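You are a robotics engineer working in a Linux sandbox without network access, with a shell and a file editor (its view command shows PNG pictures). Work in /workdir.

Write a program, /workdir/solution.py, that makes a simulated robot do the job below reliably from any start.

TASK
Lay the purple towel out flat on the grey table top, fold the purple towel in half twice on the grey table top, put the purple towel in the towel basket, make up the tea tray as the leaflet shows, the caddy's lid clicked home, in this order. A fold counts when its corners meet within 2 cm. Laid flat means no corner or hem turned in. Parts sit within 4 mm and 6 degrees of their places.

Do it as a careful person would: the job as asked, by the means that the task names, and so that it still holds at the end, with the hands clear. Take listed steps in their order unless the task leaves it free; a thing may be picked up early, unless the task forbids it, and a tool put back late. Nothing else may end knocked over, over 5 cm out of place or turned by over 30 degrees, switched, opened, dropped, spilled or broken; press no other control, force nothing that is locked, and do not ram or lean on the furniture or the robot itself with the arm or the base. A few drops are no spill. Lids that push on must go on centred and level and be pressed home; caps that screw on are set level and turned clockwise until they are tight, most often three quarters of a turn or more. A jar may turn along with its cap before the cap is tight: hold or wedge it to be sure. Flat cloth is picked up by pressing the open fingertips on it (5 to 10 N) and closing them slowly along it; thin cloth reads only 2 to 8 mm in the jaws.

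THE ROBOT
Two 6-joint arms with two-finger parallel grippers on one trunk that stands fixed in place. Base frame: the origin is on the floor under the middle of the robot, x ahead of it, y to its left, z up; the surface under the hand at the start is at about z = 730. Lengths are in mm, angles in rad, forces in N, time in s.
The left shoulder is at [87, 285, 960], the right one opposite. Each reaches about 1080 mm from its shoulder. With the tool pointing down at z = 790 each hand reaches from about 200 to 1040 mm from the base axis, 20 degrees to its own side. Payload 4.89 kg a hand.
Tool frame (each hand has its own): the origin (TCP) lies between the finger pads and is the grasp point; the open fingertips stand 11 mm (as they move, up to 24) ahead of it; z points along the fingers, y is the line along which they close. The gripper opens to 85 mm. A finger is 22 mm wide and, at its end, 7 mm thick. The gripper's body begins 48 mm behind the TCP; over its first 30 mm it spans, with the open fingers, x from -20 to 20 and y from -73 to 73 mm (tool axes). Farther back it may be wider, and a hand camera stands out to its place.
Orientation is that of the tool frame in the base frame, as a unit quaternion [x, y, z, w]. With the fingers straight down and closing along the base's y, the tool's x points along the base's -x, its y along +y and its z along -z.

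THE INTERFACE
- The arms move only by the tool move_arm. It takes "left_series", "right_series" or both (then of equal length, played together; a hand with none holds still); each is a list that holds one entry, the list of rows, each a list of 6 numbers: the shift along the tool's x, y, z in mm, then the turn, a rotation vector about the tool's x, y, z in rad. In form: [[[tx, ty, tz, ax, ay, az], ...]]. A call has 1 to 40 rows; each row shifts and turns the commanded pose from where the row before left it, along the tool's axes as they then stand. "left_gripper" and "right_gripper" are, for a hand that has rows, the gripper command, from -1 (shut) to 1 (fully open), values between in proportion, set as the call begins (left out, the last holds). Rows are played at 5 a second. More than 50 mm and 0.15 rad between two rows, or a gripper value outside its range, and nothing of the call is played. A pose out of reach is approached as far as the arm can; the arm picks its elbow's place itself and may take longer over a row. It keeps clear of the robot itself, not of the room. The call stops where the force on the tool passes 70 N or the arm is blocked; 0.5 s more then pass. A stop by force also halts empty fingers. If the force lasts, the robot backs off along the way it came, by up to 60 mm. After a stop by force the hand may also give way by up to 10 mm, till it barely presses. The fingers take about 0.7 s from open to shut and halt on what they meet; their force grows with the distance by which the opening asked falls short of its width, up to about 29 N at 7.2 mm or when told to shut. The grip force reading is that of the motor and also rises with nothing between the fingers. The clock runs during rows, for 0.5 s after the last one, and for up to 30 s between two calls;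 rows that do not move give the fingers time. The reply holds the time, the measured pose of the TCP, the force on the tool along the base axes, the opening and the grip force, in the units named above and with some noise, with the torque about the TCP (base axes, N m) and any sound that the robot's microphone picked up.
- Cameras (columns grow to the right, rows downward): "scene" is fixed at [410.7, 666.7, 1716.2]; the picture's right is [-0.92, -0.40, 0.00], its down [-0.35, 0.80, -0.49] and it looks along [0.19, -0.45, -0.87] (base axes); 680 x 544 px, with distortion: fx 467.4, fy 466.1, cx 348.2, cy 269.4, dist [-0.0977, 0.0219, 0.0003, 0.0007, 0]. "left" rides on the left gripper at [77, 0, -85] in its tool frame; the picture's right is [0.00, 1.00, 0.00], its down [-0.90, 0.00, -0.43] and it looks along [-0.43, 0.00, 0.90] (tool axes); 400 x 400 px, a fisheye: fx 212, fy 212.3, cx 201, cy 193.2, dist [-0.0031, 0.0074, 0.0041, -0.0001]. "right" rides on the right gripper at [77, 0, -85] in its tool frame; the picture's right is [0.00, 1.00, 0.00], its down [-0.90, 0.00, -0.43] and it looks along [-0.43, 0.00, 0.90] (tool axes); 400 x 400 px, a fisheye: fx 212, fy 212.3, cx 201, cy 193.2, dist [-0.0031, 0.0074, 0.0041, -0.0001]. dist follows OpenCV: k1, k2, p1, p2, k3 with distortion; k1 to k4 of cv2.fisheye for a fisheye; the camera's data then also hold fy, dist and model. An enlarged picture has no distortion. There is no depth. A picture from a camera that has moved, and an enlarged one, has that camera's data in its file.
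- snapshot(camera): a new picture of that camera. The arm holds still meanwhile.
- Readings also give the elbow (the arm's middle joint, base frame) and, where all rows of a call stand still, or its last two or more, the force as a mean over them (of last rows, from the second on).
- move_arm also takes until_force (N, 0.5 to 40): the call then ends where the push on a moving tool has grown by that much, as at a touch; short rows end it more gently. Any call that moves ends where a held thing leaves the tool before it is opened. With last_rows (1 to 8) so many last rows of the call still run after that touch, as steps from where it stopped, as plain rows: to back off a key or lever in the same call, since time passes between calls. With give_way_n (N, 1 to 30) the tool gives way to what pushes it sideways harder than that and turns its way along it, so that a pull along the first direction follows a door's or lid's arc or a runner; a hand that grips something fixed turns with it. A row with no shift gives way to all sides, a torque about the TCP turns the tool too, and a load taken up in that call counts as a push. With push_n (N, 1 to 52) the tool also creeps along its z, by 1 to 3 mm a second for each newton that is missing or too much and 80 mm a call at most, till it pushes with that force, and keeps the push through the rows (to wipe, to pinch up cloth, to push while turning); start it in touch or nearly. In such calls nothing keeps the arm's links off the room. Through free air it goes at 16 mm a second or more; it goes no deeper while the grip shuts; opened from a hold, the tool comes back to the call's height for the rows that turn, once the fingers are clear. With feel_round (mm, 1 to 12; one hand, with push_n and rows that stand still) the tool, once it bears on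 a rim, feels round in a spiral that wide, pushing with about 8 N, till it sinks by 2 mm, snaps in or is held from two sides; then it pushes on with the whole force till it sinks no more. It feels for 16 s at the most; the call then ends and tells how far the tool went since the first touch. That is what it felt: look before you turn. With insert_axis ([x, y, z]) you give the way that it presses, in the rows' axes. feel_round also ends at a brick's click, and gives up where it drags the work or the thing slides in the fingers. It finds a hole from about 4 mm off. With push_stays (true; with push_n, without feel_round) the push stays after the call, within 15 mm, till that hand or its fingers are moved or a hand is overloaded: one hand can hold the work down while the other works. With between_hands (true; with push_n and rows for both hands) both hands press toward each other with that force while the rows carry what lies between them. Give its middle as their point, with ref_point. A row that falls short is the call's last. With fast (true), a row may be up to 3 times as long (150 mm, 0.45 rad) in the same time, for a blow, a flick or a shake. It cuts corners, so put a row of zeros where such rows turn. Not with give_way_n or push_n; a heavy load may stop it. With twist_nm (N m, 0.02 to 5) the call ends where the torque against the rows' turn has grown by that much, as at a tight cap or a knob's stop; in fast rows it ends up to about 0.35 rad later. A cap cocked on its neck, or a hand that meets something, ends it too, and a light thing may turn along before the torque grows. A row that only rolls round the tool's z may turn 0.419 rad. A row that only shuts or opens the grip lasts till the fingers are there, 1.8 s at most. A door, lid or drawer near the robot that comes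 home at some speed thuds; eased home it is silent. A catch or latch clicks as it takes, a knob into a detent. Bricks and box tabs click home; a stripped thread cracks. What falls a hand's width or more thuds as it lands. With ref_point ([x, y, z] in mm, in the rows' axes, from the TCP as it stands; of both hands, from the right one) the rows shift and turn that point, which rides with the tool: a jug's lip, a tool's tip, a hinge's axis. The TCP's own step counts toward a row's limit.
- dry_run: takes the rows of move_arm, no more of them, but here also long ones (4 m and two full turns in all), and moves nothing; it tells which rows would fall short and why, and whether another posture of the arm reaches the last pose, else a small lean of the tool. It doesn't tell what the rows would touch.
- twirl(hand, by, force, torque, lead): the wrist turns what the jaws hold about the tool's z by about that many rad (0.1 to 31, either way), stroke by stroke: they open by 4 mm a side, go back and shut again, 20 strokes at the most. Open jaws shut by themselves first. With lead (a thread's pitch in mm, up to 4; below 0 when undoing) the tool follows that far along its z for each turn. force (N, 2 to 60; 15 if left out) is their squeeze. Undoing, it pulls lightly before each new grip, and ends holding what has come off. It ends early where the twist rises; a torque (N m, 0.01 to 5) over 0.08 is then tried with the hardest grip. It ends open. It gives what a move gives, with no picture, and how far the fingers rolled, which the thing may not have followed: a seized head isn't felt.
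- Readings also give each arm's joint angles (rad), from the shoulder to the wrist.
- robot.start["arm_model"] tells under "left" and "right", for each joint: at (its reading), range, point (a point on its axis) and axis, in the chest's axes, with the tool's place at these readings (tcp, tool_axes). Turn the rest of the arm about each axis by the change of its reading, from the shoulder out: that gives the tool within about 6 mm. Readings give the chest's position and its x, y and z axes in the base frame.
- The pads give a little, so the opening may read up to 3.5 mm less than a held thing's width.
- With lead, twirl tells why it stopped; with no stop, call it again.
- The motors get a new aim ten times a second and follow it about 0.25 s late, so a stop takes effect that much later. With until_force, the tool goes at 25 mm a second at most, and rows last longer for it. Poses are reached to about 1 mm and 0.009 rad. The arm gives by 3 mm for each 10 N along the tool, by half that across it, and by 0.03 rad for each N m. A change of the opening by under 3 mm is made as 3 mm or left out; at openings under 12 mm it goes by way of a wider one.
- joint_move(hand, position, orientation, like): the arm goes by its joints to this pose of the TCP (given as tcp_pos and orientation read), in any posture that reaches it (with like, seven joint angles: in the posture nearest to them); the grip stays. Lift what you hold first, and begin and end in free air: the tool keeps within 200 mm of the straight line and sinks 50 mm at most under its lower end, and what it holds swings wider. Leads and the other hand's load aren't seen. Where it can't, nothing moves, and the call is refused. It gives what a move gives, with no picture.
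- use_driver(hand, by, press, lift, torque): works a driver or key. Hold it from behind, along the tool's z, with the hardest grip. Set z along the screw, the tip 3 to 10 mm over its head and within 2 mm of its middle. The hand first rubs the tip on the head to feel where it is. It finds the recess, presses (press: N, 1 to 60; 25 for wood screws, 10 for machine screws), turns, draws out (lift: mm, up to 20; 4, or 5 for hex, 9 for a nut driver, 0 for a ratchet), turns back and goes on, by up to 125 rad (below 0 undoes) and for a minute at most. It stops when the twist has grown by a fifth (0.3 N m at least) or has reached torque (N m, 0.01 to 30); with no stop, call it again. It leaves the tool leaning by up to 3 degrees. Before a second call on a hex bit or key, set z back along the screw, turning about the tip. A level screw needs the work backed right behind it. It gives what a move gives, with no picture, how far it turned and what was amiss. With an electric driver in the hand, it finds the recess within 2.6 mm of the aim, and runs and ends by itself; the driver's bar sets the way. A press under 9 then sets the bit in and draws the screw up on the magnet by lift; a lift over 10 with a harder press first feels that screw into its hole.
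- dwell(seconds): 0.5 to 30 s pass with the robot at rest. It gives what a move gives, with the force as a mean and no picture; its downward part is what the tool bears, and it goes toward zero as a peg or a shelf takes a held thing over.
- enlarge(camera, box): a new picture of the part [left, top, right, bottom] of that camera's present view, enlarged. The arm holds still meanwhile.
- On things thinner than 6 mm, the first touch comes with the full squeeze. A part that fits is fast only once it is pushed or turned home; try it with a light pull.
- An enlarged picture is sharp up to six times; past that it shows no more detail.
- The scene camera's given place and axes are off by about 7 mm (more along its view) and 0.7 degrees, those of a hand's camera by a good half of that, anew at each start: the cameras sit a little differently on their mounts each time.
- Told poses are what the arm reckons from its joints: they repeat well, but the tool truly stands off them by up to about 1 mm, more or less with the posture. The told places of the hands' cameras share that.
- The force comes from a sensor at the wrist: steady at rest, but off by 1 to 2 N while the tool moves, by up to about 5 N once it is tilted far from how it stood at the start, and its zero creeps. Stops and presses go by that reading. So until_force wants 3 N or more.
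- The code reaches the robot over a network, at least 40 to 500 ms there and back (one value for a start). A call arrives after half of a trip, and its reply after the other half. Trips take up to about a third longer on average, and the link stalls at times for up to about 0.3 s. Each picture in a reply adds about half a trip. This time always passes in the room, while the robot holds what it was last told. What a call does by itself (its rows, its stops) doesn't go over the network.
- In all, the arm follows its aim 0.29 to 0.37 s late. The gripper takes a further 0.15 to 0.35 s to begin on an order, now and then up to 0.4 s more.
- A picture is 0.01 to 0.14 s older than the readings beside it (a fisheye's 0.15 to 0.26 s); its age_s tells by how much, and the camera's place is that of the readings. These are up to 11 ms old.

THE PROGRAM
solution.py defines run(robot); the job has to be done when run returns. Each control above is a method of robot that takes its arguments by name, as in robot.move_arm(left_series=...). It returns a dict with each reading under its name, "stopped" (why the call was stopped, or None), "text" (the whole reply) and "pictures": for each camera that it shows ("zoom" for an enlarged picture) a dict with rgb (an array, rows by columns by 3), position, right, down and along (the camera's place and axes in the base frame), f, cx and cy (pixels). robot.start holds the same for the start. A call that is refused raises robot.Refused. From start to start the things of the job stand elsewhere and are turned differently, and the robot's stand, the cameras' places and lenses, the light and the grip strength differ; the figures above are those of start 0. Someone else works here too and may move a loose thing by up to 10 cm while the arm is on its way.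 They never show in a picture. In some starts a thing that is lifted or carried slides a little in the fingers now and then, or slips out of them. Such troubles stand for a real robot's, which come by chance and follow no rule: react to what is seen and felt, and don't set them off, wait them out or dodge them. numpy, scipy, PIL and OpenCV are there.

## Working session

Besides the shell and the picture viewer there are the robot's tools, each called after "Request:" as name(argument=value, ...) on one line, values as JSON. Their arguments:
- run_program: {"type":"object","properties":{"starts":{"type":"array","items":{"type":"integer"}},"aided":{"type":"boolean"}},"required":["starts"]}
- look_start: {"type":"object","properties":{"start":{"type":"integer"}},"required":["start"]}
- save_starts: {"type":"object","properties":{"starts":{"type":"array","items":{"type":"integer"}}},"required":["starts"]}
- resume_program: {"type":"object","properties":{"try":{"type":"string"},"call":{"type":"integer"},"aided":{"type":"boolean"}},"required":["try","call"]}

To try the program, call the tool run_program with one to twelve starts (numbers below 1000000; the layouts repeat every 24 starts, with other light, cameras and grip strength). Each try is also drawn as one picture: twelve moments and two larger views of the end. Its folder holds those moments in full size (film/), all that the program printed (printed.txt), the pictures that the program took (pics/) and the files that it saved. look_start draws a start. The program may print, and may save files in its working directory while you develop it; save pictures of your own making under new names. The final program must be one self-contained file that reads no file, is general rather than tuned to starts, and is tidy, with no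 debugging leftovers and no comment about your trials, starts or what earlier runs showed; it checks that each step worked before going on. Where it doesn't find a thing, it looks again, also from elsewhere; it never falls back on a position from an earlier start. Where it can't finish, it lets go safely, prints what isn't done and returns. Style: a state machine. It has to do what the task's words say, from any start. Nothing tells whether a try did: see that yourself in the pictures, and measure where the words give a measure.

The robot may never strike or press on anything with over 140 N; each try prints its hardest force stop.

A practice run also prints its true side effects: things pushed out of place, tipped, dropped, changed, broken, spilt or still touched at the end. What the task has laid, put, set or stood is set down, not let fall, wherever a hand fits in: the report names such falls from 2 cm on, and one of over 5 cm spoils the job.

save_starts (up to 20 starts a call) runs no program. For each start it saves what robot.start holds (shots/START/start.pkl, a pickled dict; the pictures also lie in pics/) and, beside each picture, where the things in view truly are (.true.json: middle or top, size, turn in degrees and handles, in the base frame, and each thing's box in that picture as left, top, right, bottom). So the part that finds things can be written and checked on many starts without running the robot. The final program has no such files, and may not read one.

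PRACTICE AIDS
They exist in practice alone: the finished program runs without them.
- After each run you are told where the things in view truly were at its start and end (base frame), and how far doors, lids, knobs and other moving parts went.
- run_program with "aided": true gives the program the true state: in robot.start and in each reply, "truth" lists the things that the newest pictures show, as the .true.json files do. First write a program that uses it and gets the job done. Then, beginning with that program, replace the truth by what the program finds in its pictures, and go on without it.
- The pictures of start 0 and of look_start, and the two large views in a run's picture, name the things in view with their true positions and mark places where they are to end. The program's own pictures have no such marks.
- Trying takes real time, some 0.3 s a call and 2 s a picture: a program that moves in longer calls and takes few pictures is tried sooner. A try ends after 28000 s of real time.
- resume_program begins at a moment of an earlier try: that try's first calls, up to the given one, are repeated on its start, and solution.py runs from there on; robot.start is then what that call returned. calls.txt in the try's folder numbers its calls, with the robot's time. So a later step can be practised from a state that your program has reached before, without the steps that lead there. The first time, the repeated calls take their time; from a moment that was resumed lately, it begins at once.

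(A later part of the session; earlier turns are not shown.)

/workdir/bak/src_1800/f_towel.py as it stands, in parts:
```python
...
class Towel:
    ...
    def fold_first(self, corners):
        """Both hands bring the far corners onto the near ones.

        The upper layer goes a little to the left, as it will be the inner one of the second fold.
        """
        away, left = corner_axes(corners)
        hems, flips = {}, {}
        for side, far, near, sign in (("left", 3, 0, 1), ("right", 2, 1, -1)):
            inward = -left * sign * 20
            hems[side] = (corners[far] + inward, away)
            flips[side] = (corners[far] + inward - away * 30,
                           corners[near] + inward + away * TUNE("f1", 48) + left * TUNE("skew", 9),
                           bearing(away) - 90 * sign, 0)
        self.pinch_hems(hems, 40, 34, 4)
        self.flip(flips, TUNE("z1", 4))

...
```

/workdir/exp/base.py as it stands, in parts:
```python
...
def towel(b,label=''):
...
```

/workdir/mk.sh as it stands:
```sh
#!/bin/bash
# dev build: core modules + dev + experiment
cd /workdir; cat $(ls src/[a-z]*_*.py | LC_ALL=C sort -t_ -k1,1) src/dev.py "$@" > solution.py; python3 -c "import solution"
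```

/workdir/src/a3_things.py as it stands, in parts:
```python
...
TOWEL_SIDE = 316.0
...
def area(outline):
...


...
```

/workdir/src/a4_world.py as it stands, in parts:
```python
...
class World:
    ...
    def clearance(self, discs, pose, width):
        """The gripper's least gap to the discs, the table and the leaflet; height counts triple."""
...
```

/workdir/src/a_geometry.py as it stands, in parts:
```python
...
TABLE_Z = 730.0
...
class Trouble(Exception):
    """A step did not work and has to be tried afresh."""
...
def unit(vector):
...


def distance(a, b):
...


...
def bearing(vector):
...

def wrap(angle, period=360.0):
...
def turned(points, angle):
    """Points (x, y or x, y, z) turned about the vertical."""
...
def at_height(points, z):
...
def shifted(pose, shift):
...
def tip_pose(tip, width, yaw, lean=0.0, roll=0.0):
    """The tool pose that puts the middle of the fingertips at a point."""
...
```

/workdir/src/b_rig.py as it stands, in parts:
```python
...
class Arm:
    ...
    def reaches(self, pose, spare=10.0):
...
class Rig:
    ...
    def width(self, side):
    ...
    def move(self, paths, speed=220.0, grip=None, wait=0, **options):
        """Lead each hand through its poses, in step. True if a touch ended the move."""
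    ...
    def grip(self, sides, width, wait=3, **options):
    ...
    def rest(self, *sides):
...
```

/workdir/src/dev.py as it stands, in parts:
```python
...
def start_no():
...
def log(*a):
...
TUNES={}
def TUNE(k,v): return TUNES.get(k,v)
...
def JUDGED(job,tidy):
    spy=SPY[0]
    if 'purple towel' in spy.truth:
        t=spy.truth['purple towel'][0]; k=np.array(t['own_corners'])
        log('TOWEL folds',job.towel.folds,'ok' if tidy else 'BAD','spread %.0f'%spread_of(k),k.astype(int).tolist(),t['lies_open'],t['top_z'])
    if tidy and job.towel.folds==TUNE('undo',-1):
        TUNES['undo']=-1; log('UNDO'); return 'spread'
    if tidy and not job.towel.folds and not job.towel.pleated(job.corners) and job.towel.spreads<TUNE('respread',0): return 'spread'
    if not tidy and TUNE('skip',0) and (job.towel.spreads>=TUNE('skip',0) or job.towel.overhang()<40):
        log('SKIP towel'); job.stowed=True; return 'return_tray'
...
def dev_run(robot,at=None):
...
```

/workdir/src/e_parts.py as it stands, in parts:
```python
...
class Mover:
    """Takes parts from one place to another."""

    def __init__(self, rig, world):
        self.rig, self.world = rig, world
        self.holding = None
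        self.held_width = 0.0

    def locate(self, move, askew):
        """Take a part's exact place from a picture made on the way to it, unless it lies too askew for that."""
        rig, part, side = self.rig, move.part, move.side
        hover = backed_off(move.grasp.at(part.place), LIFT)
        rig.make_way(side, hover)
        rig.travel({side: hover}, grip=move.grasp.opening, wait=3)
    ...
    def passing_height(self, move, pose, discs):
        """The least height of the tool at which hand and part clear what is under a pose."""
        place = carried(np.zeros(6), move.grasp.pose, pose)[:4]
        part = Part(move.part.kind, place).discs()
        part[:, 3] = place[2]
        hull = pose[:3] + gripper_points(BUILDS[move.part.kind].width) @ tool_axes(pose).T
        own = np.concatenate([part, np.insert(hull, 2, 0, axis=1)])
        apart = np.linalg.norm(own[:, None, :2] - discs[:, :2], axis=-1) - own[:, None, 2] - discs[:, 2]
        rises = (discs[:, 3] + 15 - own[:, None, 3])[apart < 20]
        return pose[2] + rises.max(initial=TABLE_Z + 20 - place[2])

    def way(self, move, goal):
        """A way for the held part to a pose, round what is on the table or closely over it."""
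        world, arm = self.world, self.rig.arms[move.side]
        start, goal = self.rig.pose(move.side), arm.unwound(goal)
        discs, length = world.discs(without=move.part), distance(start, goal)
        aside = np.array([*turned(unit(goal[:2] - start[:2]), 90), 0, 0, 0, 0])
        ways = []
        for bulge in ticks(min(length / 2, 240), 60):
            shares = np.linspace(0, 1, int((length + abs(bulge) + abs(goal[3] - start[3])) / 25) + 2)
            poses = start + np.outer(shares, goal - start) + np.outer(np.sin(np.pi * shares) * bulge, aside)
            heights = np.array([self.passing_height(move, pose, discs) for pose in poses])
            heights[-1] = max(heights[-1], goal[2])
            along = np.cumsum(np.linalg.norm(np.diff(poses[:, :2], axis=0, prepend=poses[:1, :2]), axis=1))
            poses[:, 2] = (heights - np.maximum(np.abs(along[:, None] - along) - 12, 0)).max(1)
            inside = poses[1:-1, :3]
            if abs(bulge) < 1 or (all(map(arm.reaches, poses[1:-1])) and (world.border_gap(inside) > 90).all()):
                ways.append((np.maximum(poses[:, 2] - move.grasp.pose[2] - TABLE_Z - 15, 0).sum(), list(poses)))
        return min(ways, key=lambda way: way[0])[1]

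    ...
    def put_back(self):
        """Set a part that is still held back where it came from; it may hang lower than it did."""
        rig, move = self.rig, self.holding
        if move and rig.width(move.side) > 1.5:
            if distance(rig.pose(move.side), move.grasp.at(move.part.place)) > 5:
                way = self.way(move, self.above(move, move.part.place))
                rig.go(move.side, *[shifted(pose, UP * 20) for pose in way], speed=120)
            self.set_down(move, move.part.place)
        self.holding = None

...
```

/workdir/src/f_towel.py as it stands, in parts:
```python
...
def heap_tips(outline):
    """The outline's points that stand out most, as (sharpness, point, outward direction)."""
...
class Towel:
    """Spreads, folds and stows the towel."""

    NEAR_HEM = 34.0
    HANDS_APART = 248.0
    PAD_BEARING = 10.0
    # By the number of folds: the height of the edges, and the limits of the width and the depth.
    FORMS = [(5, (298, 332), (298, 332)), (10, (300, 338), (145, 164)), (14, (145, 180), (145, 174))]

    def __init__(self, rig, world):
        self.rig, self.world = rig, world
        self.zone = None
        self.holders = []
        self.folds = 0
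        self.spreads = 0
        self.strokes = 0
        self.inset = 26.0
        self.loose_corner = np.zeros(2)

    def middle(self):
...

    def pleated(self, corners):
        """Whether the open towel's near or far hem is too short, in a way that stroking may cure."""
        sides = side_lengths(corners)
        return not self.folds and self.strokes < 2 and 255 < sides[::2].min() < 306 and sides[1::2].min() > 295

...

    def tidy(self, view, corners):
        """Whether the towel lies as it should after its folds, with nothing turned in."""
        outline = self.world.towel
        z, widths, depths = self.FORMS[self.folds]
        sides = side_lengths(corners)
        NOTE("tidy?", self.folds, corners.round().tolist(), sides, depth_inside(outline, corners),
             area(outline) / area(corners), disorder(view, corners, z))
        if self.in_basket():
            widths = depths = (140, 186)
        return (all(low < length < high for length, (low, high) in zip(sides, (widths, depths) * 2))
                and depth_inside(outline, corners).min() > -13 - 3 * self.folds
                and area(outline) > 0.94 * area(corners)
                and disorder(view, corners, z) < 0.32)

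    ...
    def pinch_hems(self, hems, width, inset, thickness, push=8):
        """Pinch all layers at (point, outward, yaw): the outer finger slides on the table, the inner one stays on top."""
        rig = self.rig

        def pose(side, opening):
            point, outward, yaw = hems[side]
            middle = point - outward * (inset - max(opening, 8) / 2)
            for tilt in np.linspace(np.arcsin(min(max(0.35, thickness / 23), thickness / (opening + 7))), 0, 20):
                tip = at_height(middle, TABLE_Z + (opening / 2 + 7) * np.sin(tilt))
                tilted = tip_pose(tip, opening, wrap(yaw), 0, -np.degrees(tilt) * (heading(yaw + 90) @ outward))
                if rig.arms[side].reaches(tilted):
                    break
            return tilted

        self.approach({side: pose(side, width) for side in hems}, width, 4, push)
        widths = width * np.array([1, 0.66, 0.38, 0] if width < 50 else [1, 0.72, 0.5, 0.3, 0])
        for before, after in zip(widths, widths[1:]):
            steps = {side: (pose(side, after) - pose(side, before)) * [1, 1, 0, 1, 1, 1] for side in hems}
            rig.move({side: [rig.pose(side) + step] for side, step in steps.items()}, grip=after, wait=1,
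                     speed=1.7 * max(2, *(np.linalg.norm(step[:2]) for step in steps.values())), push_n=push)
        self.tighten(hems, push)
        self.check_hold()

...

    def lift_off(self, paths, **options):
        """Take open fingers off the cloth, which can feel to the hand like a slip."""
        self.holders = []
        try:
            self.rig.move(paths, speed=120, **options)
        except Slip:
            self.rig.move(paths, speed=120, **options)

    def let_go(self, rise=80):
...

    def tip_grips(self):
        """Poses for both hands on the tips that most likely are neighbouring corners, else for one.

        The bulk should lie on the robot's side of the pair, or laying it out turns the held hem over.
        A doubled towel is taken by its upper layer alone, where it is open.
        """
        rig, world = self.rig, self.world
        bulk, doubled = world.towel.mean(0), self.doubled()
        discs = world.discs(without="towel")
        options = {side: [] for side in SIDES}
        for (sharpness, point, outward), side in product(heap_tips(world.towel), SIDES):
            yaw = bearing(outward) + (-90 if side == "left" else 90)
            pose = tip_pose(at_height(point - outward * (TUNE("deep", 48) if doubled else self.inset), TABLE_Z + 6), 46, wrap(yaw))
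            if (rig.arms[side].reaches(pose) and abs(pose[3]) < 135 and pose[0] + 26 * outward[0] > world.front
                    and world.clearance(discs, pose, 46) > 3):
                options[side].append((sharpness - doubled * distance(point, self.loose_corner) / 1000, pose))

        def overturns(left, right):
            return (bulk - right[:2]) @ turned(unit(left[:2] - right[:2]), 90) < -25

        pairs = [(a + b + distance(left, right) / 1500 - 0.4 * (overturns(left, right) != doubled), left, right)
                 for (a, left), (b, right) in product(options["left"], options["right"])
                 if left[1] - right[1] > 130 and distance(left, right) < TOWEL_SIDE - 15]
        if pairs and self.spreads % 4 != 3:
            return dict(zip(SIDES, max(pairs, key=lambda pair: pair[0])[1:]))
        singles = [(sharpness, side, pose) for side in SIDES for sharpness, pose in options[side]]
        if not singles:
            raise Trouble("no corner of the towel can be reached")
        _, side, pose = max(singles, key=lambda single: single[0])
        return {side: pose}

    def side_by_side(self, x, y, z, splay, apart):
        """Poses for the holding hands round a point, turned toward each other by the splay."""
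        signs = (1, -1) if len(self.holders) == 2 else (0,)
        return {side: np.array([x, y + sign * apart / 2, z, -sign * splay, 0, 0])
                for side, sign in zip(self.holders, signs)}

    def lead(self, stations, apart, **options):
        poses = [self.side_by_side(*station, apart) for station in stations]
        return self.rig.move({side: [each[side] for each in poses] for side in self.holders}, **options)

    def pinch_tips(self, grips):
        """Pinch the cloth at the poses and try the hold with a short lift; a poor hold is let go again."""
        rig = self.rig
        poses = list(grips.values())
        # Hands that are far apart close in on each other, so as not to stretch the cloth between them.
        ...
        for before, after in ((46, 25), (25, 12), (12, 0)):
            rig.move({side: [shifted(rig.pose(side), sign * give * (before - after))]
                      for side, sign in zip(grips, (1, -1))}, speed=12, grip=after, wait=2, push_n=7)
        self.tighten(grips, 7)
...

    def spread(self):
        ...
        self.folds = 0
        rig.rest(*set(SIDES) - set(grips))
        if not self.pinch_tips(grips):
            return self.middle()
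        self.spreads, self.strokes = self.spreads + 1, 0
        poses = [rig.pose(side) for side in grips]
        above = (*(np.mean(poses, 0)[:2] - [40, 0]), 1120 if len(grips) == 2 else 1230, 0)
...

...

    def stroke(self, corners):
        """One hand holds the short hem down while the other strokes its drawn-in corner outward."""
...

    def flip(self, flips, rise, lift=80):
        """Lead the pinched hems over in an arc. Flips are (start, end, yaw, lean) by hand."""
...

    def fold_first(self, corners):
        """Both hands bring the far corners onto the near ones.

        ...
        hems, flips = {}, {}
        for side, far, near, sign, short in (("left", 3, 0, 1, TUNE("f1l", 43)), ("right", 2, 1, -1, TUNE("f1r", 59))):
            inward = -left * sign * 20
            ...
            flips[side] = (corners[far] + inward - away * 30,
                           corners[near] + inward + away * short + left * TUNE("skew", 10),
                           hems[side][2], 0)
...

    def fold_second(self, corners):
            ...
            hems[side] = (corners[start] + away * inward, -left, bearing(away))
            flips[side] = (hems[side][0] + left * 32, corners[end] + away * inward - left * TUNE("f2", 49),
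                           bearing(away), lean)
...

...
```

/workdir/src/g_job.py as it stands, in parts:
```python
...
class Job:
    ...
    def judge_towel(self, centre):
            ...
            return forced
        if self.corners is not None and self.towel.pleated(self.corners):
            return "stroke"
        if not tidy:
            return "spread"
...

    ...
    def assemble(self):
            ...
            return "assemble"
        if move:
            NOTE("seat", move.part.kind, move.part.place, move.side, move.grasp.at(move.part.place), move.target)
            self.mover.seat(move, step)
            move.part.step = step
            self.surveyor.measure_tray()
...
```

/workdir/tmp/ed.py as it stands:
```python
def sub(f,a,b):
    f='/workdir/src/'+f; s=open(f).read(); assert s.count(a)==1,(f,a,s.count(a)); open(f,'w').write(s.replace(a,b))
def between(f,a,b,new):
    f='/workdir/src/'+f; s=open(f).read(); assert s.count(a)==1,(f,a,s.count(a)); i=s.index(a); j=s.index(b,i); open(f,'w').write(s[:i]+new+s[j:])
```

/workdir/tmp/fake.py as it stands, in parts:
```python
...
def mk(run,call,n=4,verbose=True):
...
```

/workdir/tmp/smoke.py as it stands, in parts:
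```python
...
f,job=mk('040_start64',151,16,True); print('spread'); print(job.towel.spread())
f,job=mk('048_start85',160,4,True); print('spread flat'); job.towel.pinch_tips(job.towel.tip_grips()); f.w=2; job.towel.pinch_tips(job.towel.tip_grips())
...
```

View /workdir/runs/065_start172/film.png

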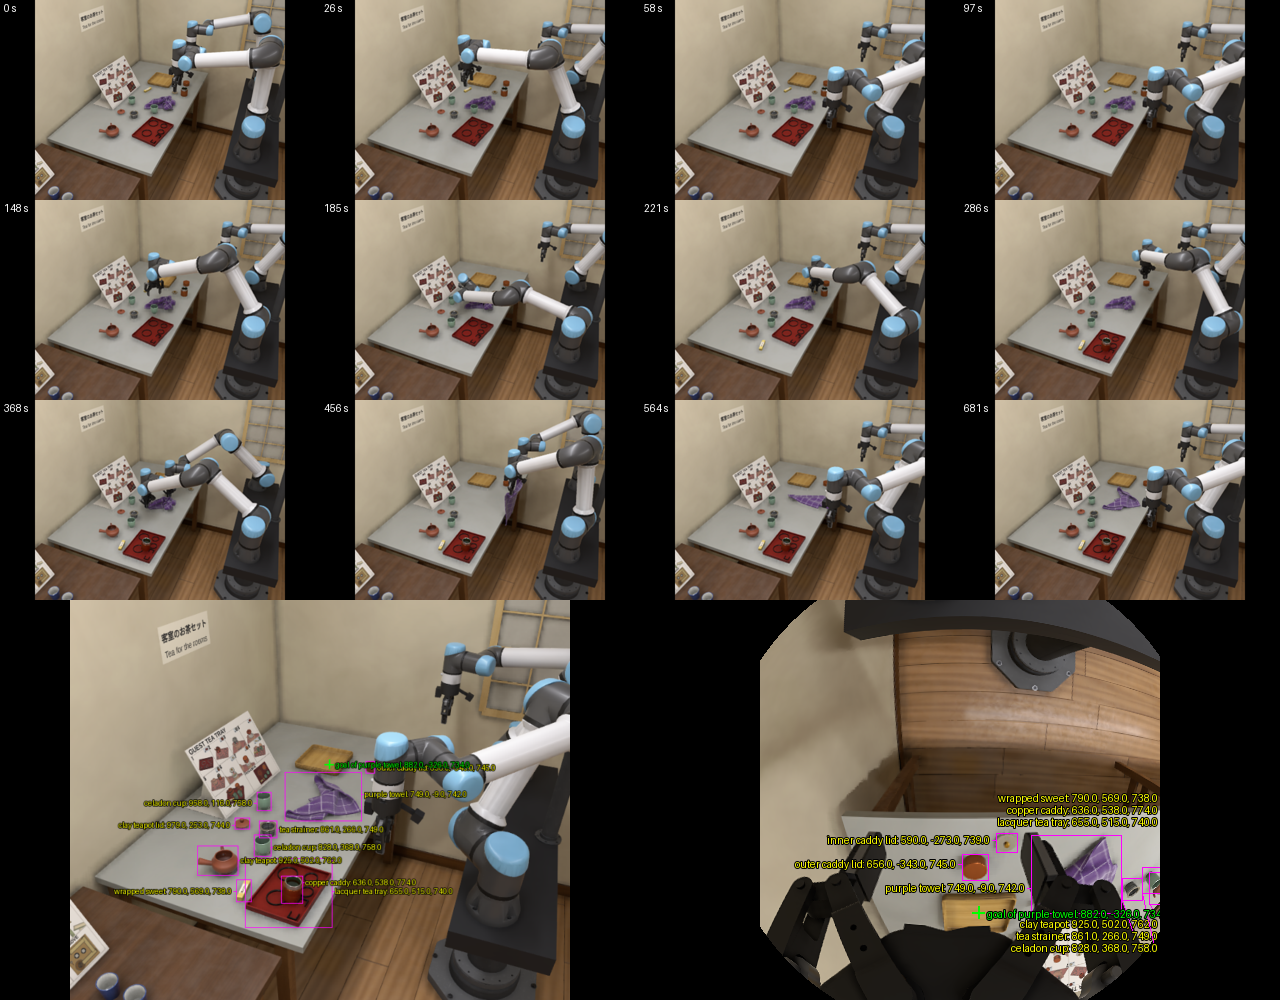

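```bash
cd /workdir/runs; grep -h -E "\* set down|\* seated" 0[3-6]*/log.txt | awk '{v=$NF; if (v>3.0 || v<-3) print}' | sort | uniq -c | sort -k4 | head -70; grep -h -c -E "\* set down|\* seated" 0[3-6]*/log.txt | paste -sd+ | bc; grep -E "left the tool" 0[3-6]*/log.txt | grep -E "^\S+ +#" | cut -c1-150 | head -50
```

```text
      2   * seated caddy 3.55
      1   * seated caddy 3.6
      1   * seated caddy 3.7
      1   * seated caddy 3.8
      1   * seated caddy 4.1
      1   * seated caddy 4.15
      1   * seated caddy 4.2
      1   * seated caddy 4.3
      1   * seated caddy 4.55
      1   * seated caddy 4.6
      1   * seated caddy 4.65
      1   * seated caddy 4.7
      1   * seated caddy 4.8
      1   * seated caddy 4.85
      1   * seated caddy 5.0
      1   * seated caddy 5.05
      1   * seated caddy 5.4
      1   * seated caddy 5.95
      1   * seated caddy 9.0
      1   * seated cup -4.1
      1   * seated cup -4.8
      1   * seated cup -4.88
      1   * seated cup -5.8
      1   * seated cup -6.48
      1   * seated cup -6.5
      1   * seated cup -6.8
      1   * seated cup 11.87
      1   * seated cup 13.08
      1   * seated cup 13.12
      1   * seated cup 3.9
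      3   * seated cup 4.0
      2   * seated cup 4.1
      3   * seated cup 4.2
      2   * seated cup 4.3
      2   * seated cup 4.6
      1   * seated cup 4.73
      1   * seated cup 4.83
      1   * seated cup 4.9
      1   * seated cup 5.02
      2   * seated cup 5.2
      1   * seated cup 5.42
      1   * seated cup 5.9
      1   * seated cup 5.92
      1   * set down caddy 22.9
      1   * set down caddy 3.2
      1   * set down caddy 5.85
      1   * set down cup -3.4
      1   * set down cup -3.9
      1   * set down cup -5.1
      1   * set down cup 19.3
      1   * set down inner lid 5.42
      1   * set down outer lid 13.1
      1   * set down outer lid 4.2
      2   * set down outer lid 5.9
      1   * set down outer lid 9.22
      1   * set down sweet 3.9
      1   * set down sweet 5.0
      1   * set down sweet 5.55
      1   * set down teapot 42.2
      1   * set down teapot 7.14
      1   * set down teapot lid 3.2
      1   * set down teapot lid 3.4
      1   * set down teapot lid 3.9
      1   * set down teapot lid 5.2
      1   * set down teapot lid 6.29
      1   * set down teapot lid 6.6
      1   * set down teapot lid 7.7
      1   * seated outer lid 12.8
      1   * seated outer lid 12.92
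      1   * seated outer lid 13.02
031_start300/log.txt:   #60 166.1 l [855.9, 12.6, 866.3, -14.9, 0.2, 0.1] F[-0.5, -0.7, -0.2] w3.9 g2.2 j4  stopped in row 2 (left hand): the held thi
033_start948/log.txt:   #78 190.7 r [902.5, -127.0, 818.6, 15.2, 15.0, -0.3] F[-1.0, 0.1, -0.7] w0.0 g22.9 j-5  stopped in row 1 (right hand): the hel
036_start49/log.txt:   #275 603.7 l [944.1, 314.2, 896.0, 42.3, 0.2, 0.2] F[0.1, 0.7, -1.4] w0.0 g20.7 j41  stopped in row 1 (left hand): the held thi
040_start52/log.txt:   #64 159.0 l [753.7, 163.4, 864.7, -43.6, -0.3, 0.2] F[-0.4, 0.4, -0.1] w0.0 g8.7 j-34  stopped in row 1 (left hand): the held t
040_start52/log.txt:   #119 306.1 l [960.0, 115.3, 818.7, -14.8, 15.1, 0.1] F[0.7, 0.8, -0.8] w2.4 g1.2 j-4  stopped in row 1 (left hand): the held th
040_start52/log.txt:   #174 455.2 l [958.8, 112.6, 812.0, -15.3, 14.9, 0.2] F[0.2, -0.9, -0.1] w0.0 g0.0 j-5  stopped in row 3 (left hand): the held t
040_start55/log.txt:   #124 275.4 l [696.8, 227.1, 843.8, 0.1, 35.0, -0.0] F[-1.1, -2.3, -2.5] w0.0 g26.7 j6  stopped in row 15 (left hand): the held 
040_start56/log.txt:   #124 268.6 l [837.9, 108.8, 793.1, -31.5, -0.1, 0.2] F[0.2, 0.8, -0.3] w0.0 g24.2 j-19  stopped in row 3 (left hand): the held 
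040_start56/log.txt:   #124 268.6 r [724.5, -79.4, 796.6, -22.1, 0.1, 0.1] F[0.3, -0.1, 0.7] w6.6 g22.4 j39  stopped in row 3 (left hand): the held th
043_start49/log.txt:   #248 562.1 r [546.7, -25.5, 810.2, 15.2, -0.0, -0.2] F[-0.1, 0.1, -0.2] w85.2 g0.2 j12  stopped in row 2 (right hand): the held
048_start78/log.txt:   #156 326.3 l [662.3, 52.5, 1119.3, 0.2, 0.3, -0.1] F[-0.5, -1.4, 0.2] w0.0 g23.2 j21  stopped in row 13 (left hand): the held t
048_start78/log.txt:   #156 326.3 r [664.1, -162.8, 1119.9, -0.2, -0.0, 0.3] F[-0.7, 0.0, 0.2] w6.1 g9.0 j11  stopped in row 13 (left hand): the held 
048_start81/log.txt:   #539 1163.8 l [564.8, 508.8, 770.1, -48.0, -0.0, -0.3] F[0.1, -1.2, 1.9] w22.1 g42.3 j-73  stopped in row 4 (left hand): the he
048_start81/log.txt:   #572 1242.1 l [569.3, 502.2, 770.0, -15.1, -0.1, -0.0] F[-0.8, -0.1, 0.8] w24.8 g34.2 j-39  stopped in row 3 (left hand): the h
048_start82/log.txt:   #130 290.6 l [720.3, 197.1, 1058.2, -3.8, -0.5, -0.0] F[0.3, 0.2, -0.5] w4.8 g23.0 j4  stopped in row 11 (right hand): the held
048_start82/log.txt:   #130 290.6 r [702.4, -20.8, 1059.0, -4.9, 0.2, 0.2] F[0.6, 0.2, -0.1] w0.0 g18.6 j27  stopped in row 11 (right hand): the held 
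048_start84/log.txt:   #471 925.5 r [605.7, -119.3, 782.6, 15.2, -0.2, 0.3] F[-0.1, -0.4, 0.3] w0.0 g27.0 j1  stopped in row 11 (right hand): the held
048_start84/log.txt:   #527 1048.6 r [627.5, 44.5, 783.1, 50.4, 0.3, -0.3] F[-0.1, -0.4, 0.8] w2.3 g0.0 j-22  stopped in row 28 (right hand): the held
048_start85/log.txt:   #187 432.3 l [525.1, 169.5, 1114.3, 1.0, 0.1, 0.2] F[-0.3, -0.5, -0.8] w0.0 g21.6 j15  stopped in row 12 (left hand): the held 
048_start85/log.txt:   #187 432.3 r [524.3, -79.2, 1114.3, -1.0, 0.3, 0.3] F[0.0, 0.0, -0.2] w3.7 g26.6 j24  stopped in row 12 (left hand): the held t
048_start85/log.txt:   #360 789.1 r [753.4, -387.2, 806.1, -7.3, -0.1, 0.2] F[-1.8, -0.1, 0.5] w0.0 g4.4 j-1  stopped in row 7 (right hand): the held 
048_start85/log.txt:   #461 994.4 l [602.7, 550.9, 782.0, 21.9, 0.0, 0.2] F[0.1, 0.1, 0.2] w0.0 g21.5 j-6  stopped in row 20 (left hand): the held thi
048_start87/log.txt:   #114 285.2 l [879.7, 84.9, 802.5, -10.0, 0.1, -0.1] F[-0.7, 0.5, 0.4] w23.7 g2.0 j4  stopped in row 6 (left hand): the held thi
048_start87/log.txt:   #207 476.5 l [766.2, 263.0, 835.1, -5.0, 0.1, 0.0] F[-0.5, -0.4, -0.1] w0.0 g24.2 j-3  stopped in row 27 (left hand): the held 
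048_start90/log.txt:   #158 329.6 l [473.3, 133.8, 791.4, 35.3, 0.1, -0.0] F[0.2, 0.2, 0.4] w0.0 g20.3 j54  stopped in row 3 (left hand): the held thi
048_start90/log.txt:   #158 329.6 r [478.9, -143.5, 790.9, -41.7, 0.4, 0.0] F[-0.3, -0.5, 0.3] w4.9 g24.9 j60  stopped in row 3 (left hand): the held 
048_start91/log.txt:   #457 994.2 l [843.0, 351.2, 804.2, 10.8, -0.3, 0.1] F[-0.8, 1.6, -0.6] w4.0 g16.6 j6  stopped in row 7 (left hand): the held th
050_start104/log.txt:   #342 635.6 l [693.1, -5.9, 851.4, -20.9, 0.0, 0.0] F[-0.4, -0.8, -0.4] w0.0 g3.7 j3  stopped in row 8 (left hand): the held th
050_start119/log.txt:   #1007 1755.2 l [655.2, 312.0, 885.9, -25.5, -0.0, -0.4] F[-0.5, -0.2, -0.6] w0.0 g10.2 j-28  stopped in row 6 (left hand): the
050_start119/log.txt:   #1290 2242.8 l [629.0, 364.3, 818.4, -29.9, 0.1, 1.0] F[0.0, 0.1, 1.7] w0.0 g21.1 j-37  stopped in row 2 (left hand): the held
050_start119/log.txt:   #1399 2437.1 l [666.6, 296.6, 889.1, -24.2, -0.2, -0.2] F[0.0, 0.2, -0.5] w12.1 g1.7 j-25  stopped in row 6 (left hand): the h
050_start97/log.txt:   #307 623.5 r [560.7, -308.5, 783.9, -4.0, 0.2, 0.0] F[-0.6, 0.8, -0.3] w44.1 g1.8 j1  stopped in row 40 (right hand): the held 
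060_start121/log.txt:   #122 309.8 l [727.9, 430.5, 810.8, 9.9, 15.0, -0.0] F[-0.7, -0.5, -0.1] w0.0 g33.4 j-3  stopped in row 27 (left hand): the hel
060_start122/log.txt:   #220 488.2 l [656.0, 216.1, 847.3, -6.5, 0.3, -0.4] F[-0.1, 0.6, -0.3] w0.0 g19.6 j-0  stopped in row 16 (left hand): the held
060_start124/log.txt:   #713 1324.4 l [735.3, 312.3, 838.9, 1.7, 0.2, -0.2] F[-0.4, -0.5, -0.7] w0.0 g21.4 j-1  stopped in row 7 (left hand): the held
060_start125/log.txt:   #461 1024.6 l [844.7, 426.4, 781.9, 77.3, -0.3, 0.1] F[-0.2, 0.0, -1.2] w0.0 g24.9 j67  stopped in row 20 (left hand): the hel
060_start125/log.txt:   #493 1094.6 l [873.8, 378.6, 783.4, 67.4, 0.2, -0.1] F[-0.5, 0.3, -1.4] w0.0 g22.9 j61  stopped in row 2 (left hand): the held
060_start127/log.txt:   #90 199.8 l [955.3, -97.5, 809.6, -30.0, 45.2, 0.0] F[-0.2, 0.7, 1.3] w44.9 g0.9 j-6  stopped in row 2 (left hand): the held t
060_start127/log.txt:   #170 403.6 l [786.5, 90.5, 780.5, -36.5, -0.7, -0.1] F[-0.1, 0.1, 0.6] w0.0 g18.6 j-22  stopped in row 15 (left hand): the hel
060_start127/log.txt:   #170 403.6 r [786.1, -156.6, 782.6, 36.8, -0.2, 0.2] F[-0.5, -0.4, -1.4] w4.4 g22.8 j-27  stopped in row 15 (left hand): the h
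060_start127/log.txt:   #244 578.3 l [709.2, 74.4, 794.5, -26.3, -0.2, 0.2] F[-0.5, -0.2, 0.7] w0.0 g18.8 j-9  stopped in row 4 (left hand): the held 
060_start127/log.txt:   #244 578.3 r [782.2, -145.7, 793.7, 68.0, -0.0, 0.2] F[-0.3, -0.6, -1.2] w4.4 g22.8 j-57  stopped in row 4 (left hand): the he
060_start143/log.txt:   #75 178.0 l [886.4, 133.0, 858.7, -7.2, 15.4, -0.2] F[0.1, -2.2, -1.0] w0.5 g2.2 j3  stopped in row 8 (left hand): the held th
064_start151/log.txt:   #105 252.4 l [948.1, -46.1, 781.7, -0.0, 34.7, 0.1] F[0.7, -1.9, -0.2] w0.0 g19.9 j19  stopped in row 11 (left hand): the held
065_start172/log.txt:   #106 262.7 l [674.0, 655.5, 840.3, 30.3, 0.1, -0.0] F[0.2, -0.4, -0.1] w44.0 g0.0 j-3  stopped in row 40 (left hand): the held
065_start179/log.txt:   #215 520.6 r [581.1, -8.0, 755.6, -81.4, 0.4, 11.2] F[-0.4, 0.1, 6.5] w55.5 g0.9 j109 {'push_n': 16} stopped in row 4 (right h
065_start179/log.txt:   #253 613.2 r [583.1, -5.9, 754.6, -81.7, 0.3, 11.3] F[-2.9, -0.7, 7.3] w64.0 g3.9 j110 {'push_n': 16} stopped in row 4 (right bash: bc: command not found
```

```bash
cd /workdir/tmp && cp -r ../src ../bak/src_2020 && python3 - <<'E'
from ed import *
sub('e_parts.py','rises = (discs[:, 3] + 15 - own[:, None, 3])[apart < 20]','rises = (discs[:, 3] + self.HEADROOM - own[:, None, 3])[apart < 20]')
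sub('e_parts.py','rises.max(initial=TABLE_Z + 20 - place[2])','rises.max(initial=TABLE_Z + self.HEADROOM - place[2])')
sub('e_parts.py','''    """Takes parts from one place to another."""
''','''    """Takes parts from one place to another."""

    # Parts are carried low, but with room to slide down in the fingers.
    HEADROOM = 25.0
''')
sub('e_parts.py','- TABLE_Z - 15, 0).sum()','- TABLE_Z - 20, 0).sum()')
sub('e_parts.py','''        if move and rig.width(move.side) > 1.5:
''','''        if move:
            rig.grip([move.side], 0, wait=4)
        if move and rig.width(move.side) > 1.5:
''')
between('f_towel.py','    def pleated(','    def tidy(','')
between('f_towel.py','    def stroke(','    def flip(','')
between('g_job.py','    def stroke(','    def fold_first(','')
sub('g_job.py','''        if self.corners is not None and self.towel.pleated(self.corners):
            return "stroke"
''','')
sub('dev.py',' and not job.towel.pleated(job.corners)','')
sub('f_towel.py','''        self.strokes = 0
        self.inset''','''        self.pairs_in_a_row = 0
        self.inset''')
sub('f_towel.py','FORMS = [(5, (298, 332), (298, 332))','FORMS = [(5, (302, 332), (302, 332))')
between('f_towel.py','    def tip_grips(','    def side_by_side(','''    def tip_grips(self):
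        """Poses for both hands on the tips that most likely are neighbouring corners, else for one hand on a tip.

        Laid out by one corner, the towel forms a long cone that shows the next corner at a hem's length from its tip.
        """
        rig, world, outline = self.rig, self.world, self.world.towel
        discs, share = world.discs(without="towel"), area(outline) / TOWEL_SIDE ** 2
        cone = share < 0.6 and np.ptp(outline[:, 0]) > 350

        def options(side, inset):
            for sharpness, tip, outward in heap_tips(outline):
                yaw = bearing(outward) + (-90 if side == "left" else 90)
                pose = tip_pose(at_height(tip - outward * inset, TABLE_Z + 6), 46, wrap(yaw))
                if (rig.arms[side].reaches(pose) and abs(pose[3]) < 135 and pose[0] + 26 * outward[0] > world.front
                        and world.clearance(discs, pose, 46) > 3):
                    yield sharpness, tip, pose

        pairs = []
        for (a, left_tip, left), (b, right_tip, right) in product(*(options(side, self.inset) for side in SIDES)):
            if cone:
                likely = (262 < distance(left_tip, right_tip) < 314 and left[1] > right[1]
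                          and max(left_tip[0], right_tip[0]) > outline[:, 0].max() - 15)
            else:
                likely = (left[1] - right[1] > 130 and distance(left, right) < TOWEL_SIDE - 15
                          and (not self.spreads or share > 0.72 and self.pairs_in_a_row < (5 if share > 0.9 else 2)))
            # Unless the bulk lies on the robot's side of the pair, laying it out turns the held hem over.
            overturns = (outline.mean(0) - right[:2]) @ turned(unit(left[:2] - right[:2]), 90) < -25
            if likely:
                pairs.append((a + b + distance(left, right) / 1500 - 0.4 * overturns, left, right))
        if pairs:
            return dict(zip(SIDES, max(pairs, key=lambda pair: pair[0])[1:]))
        # Farther in from the tip, the fingers take only the uppermost of several layers.
        inset = 48 if self.folds or self.spreads % 3 == 2 and not self.pairs_in_a_row else self.inset
        singles = [(sharpness - tip[0] / 1500 - abs(pose[3]) / 2000, side, pose)
                   for side in SIDES for sharpness, tip, pose in options(side, inset)]
        if not singles:
            raise Trouble("no corner of the towel can be reached")
        _, side, pose = max(singles, key=lambda single: single[0])
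        return {side: pose}

''')
sub('f_towel.py','''        self.spreads, self.strokes = self.spreads + 1, 0
''','''        self.spreads += 1
        self.pairs_in_a_row = self.pairs_in_a_row + 1 if len(grips) == 2 else 0
''')
sub('f_towel.py','''        self.folds = 0
        rig.rest(*set(SIDES) - set(grips))
        if not self.pinch_tips(grips):
            return self.middle()
''','''        rig.rest(*set(SIDES) - set(grips))
        self.folds = 0
        if not self.pinch_tips(grips):
            return self.middle()
''')
sub('f_towel.py','''    def lift_off(self, paths, **options):
        """Take open fingers off the cloth, which can feel to the hand like a slip."""
        self.holders = []
        try:
            self.rig.move(paths, speed=120, **options)
        except Slip:
            self.rig.move(paths, speed=120, **options)
''','''    def brush(self, paths, **options):
        """Move open fingers on or off the cloth, which can feel to the hand like a slip."""
        try:
            self.rig.move(paths, **options)
        except Slip:
            self.rig.move(paths, **options)

    def lift_off(self, paths, **options):
        self.holders = []
        self.brush(paths, speed=120, **options)
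''')
sub('f_towel.py','''            rig.move({side: [rig.pose(side) + step] for side, step in steps.items()}, grip=after, wait=1,
                     speed=''','''            self.brush({side: [rig.pose(side) + step] for side, step in steps.items()}, grip=after, wait=1,
                       speed=''')
sub('f_towel.py','''            rig.move({side: [shifted(rig.pose(side), sign * give * (before - after))]
                      for side''','''            self.brush({side: [shifted(rig.pose(side), sign * give * (before - after))]
                        for side''')
sub('f_towel.py','TUNE("f1l", 43)','TUNE("f1l", 38)')
sub('f_towel.py','TUNE("skew", 10)','TUNE("skew", 9)')
sub('f_towel.py','corners[end] + away * inward - left * TUNE("f2", 49)','corners[end] + away * (inward + TUNE("x2", 4)) - left * TUNE("f2", 45)')
sub('f_towel.py','self.loose_corner = np.zeros(2)','self.loose_corner = None')
E
cd ..; cat > exp/t66.py <<'E'
def run(robot):
    TUNES.update(surveys=3,skip=8,calls=520,only='towel')
    TUNES.update({196:dict(undo=1),199:dict(undo=2),201:dict(undo=1),202:dict(undo=2)}.get(start_no(),{}))
    dev_run(robot)
E
./mk.sh exp/t66.py; cd tmp; python3 smoke.py 2>&1 | tail -1; cat > s4.py <<'E'
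from fake import *
for r in ('065_start172','065_start175','065_start177','065_start178'):
    for l in open(f'../runs/{r}/log.txt'):
        if l.startswith('=== spread'):
            c=int(l.split()[3]); f,job=mk(r,c,8); job.towel.spreads=1
            print(r,c,job.towel.folds,'%.2f'%(area(job.world.towel)/316**2),{s:p[[0,1,3]].round().tolist() for s,p in job.towel.tip_grips().items()})
E
python3 s4.py
```

```text
ok
065_start172 138 0 0.31 {'right': [720.0, -76.0, -43.0]}
065_start172 168 1 0.50 {'left': [572.0, 106.0, 33.0]}
065_start172 186 0 0.77 {'left': [833.0, 129.0, -45.0], 'right': [839.0, -126.0, 51.0]}
065_start172 204 0 0.83 {'left': [846.0, 135.0, -22.0], 'right': [846.0, -138.0, 46.0]}
065_start172 222 0 0.47 {'left': [614.0, 26.0, 31.0], 'right': [869.0, -31.0, 83.0]}
065_start172 244 0 0.44 {'left': [826.0, 131.0, -34.0]}
065_start175 113 0 0.35 {'right': [708.0, -112.0, -36.0]}
065_start175 131 0 1.00 {'left': [852.0, 97.0, -47.0], 'right': [850.0, -158.0, 71.0]}
065_start175 181 2 0.25 {'right': [592.0, -15.0, -35.0]}
065_start175 198 0 0.32 {'left': [601.0, -29.0, 46.0]}
065_start175 218 0 0.41 {'left': [603.0, 38.0, 16.0], 'right': [861.0, -41.0, 92.0]}
065_start175 234 0 0.34 {'left': [838.0, -53.0, -74.0], 'right': [580.0, -86.0, -10.0]}
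065_start177 112 0 0.33 {'right': [673.0, 20.0, -30.0]}
065_start177 142 1 0.50 {'left': [549.0, 218.0, 38.0]}
065_start177 160 0 0.44 {'left': [605.0, 143.0, 68.0]}
065_start177 178 0 0.41 {'left': [636.0, 97.0, 84.0]}
065_start177 196 0 0.40 {'left': [799.0, 68.0, -87.0], 'right': [562.0, -12.0, -6.0]}
065_start177 212 0 0.46 {'left': [601.0, 205.0, 1.0], 'right': [816.0, 60.0, 99.0]}
065_start178 111 0 0.33 {'right': [696.0, -11.0, -20.0]}
065_start178 126 0 0.39 {'right': [712.0, -17.0, -15.0]}
065_start178 179 2 0.26 {'right': [602.0, 59.0, -43.0]}
065_start178 195 0 0.36 {'left': [602.0, 79.0, 59.0]}
065_start178 211 0 0.43 {'left': [603.0, 135.0, 26.0], 'right': [853.0, 26.0, 117.0]}
065_start178 227 0 0.41 {'left': [848.0, 37.0, -43.0]}
065_start178 243 0 0.42 {'left': [620.0, 121.0, 14.0], 'right': [852.0, 35.0, 133.0]}
```

```bash
cd /workdir/tmp && python3 - <<'E'
from ed import *
sub('f_towel.py','''        singles = [(sharpness - tip[0] / 1500 - abs(pose[3]) / 2000, side, pose)
''','''        best = self.loose_corner if self.folds == 2 else (0, outline[:, 1].mean())
        singles = [(sharpness - distance(tip, best) / 1500 - abs(pose[3]) / 2000, side, pose)
''')
E
cd ..; cat > exp/t66.py <<'E'
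def run(robot):
    TUNES.update(surveys=5,skip=8,calls=800)
    undo={196:1,199:2,201:1,202:2}.get(start_no())
    if undo: TUNES.update(undo=undo,only='towel',calls=520)
    dev_run(robot)
E
./mk.sh exp/t66.py; cd tmp; python3 smoke.py 2>&1 | tail -1; python3 s4.py | grep " 2 0"
```

```text
ok
065_start175 181 2 0.25 {'left': [593.0, 73.0, 63.0]}
065_start178 179 2 0.26 {'right': [602.0, 59.0, -43.0]}
```

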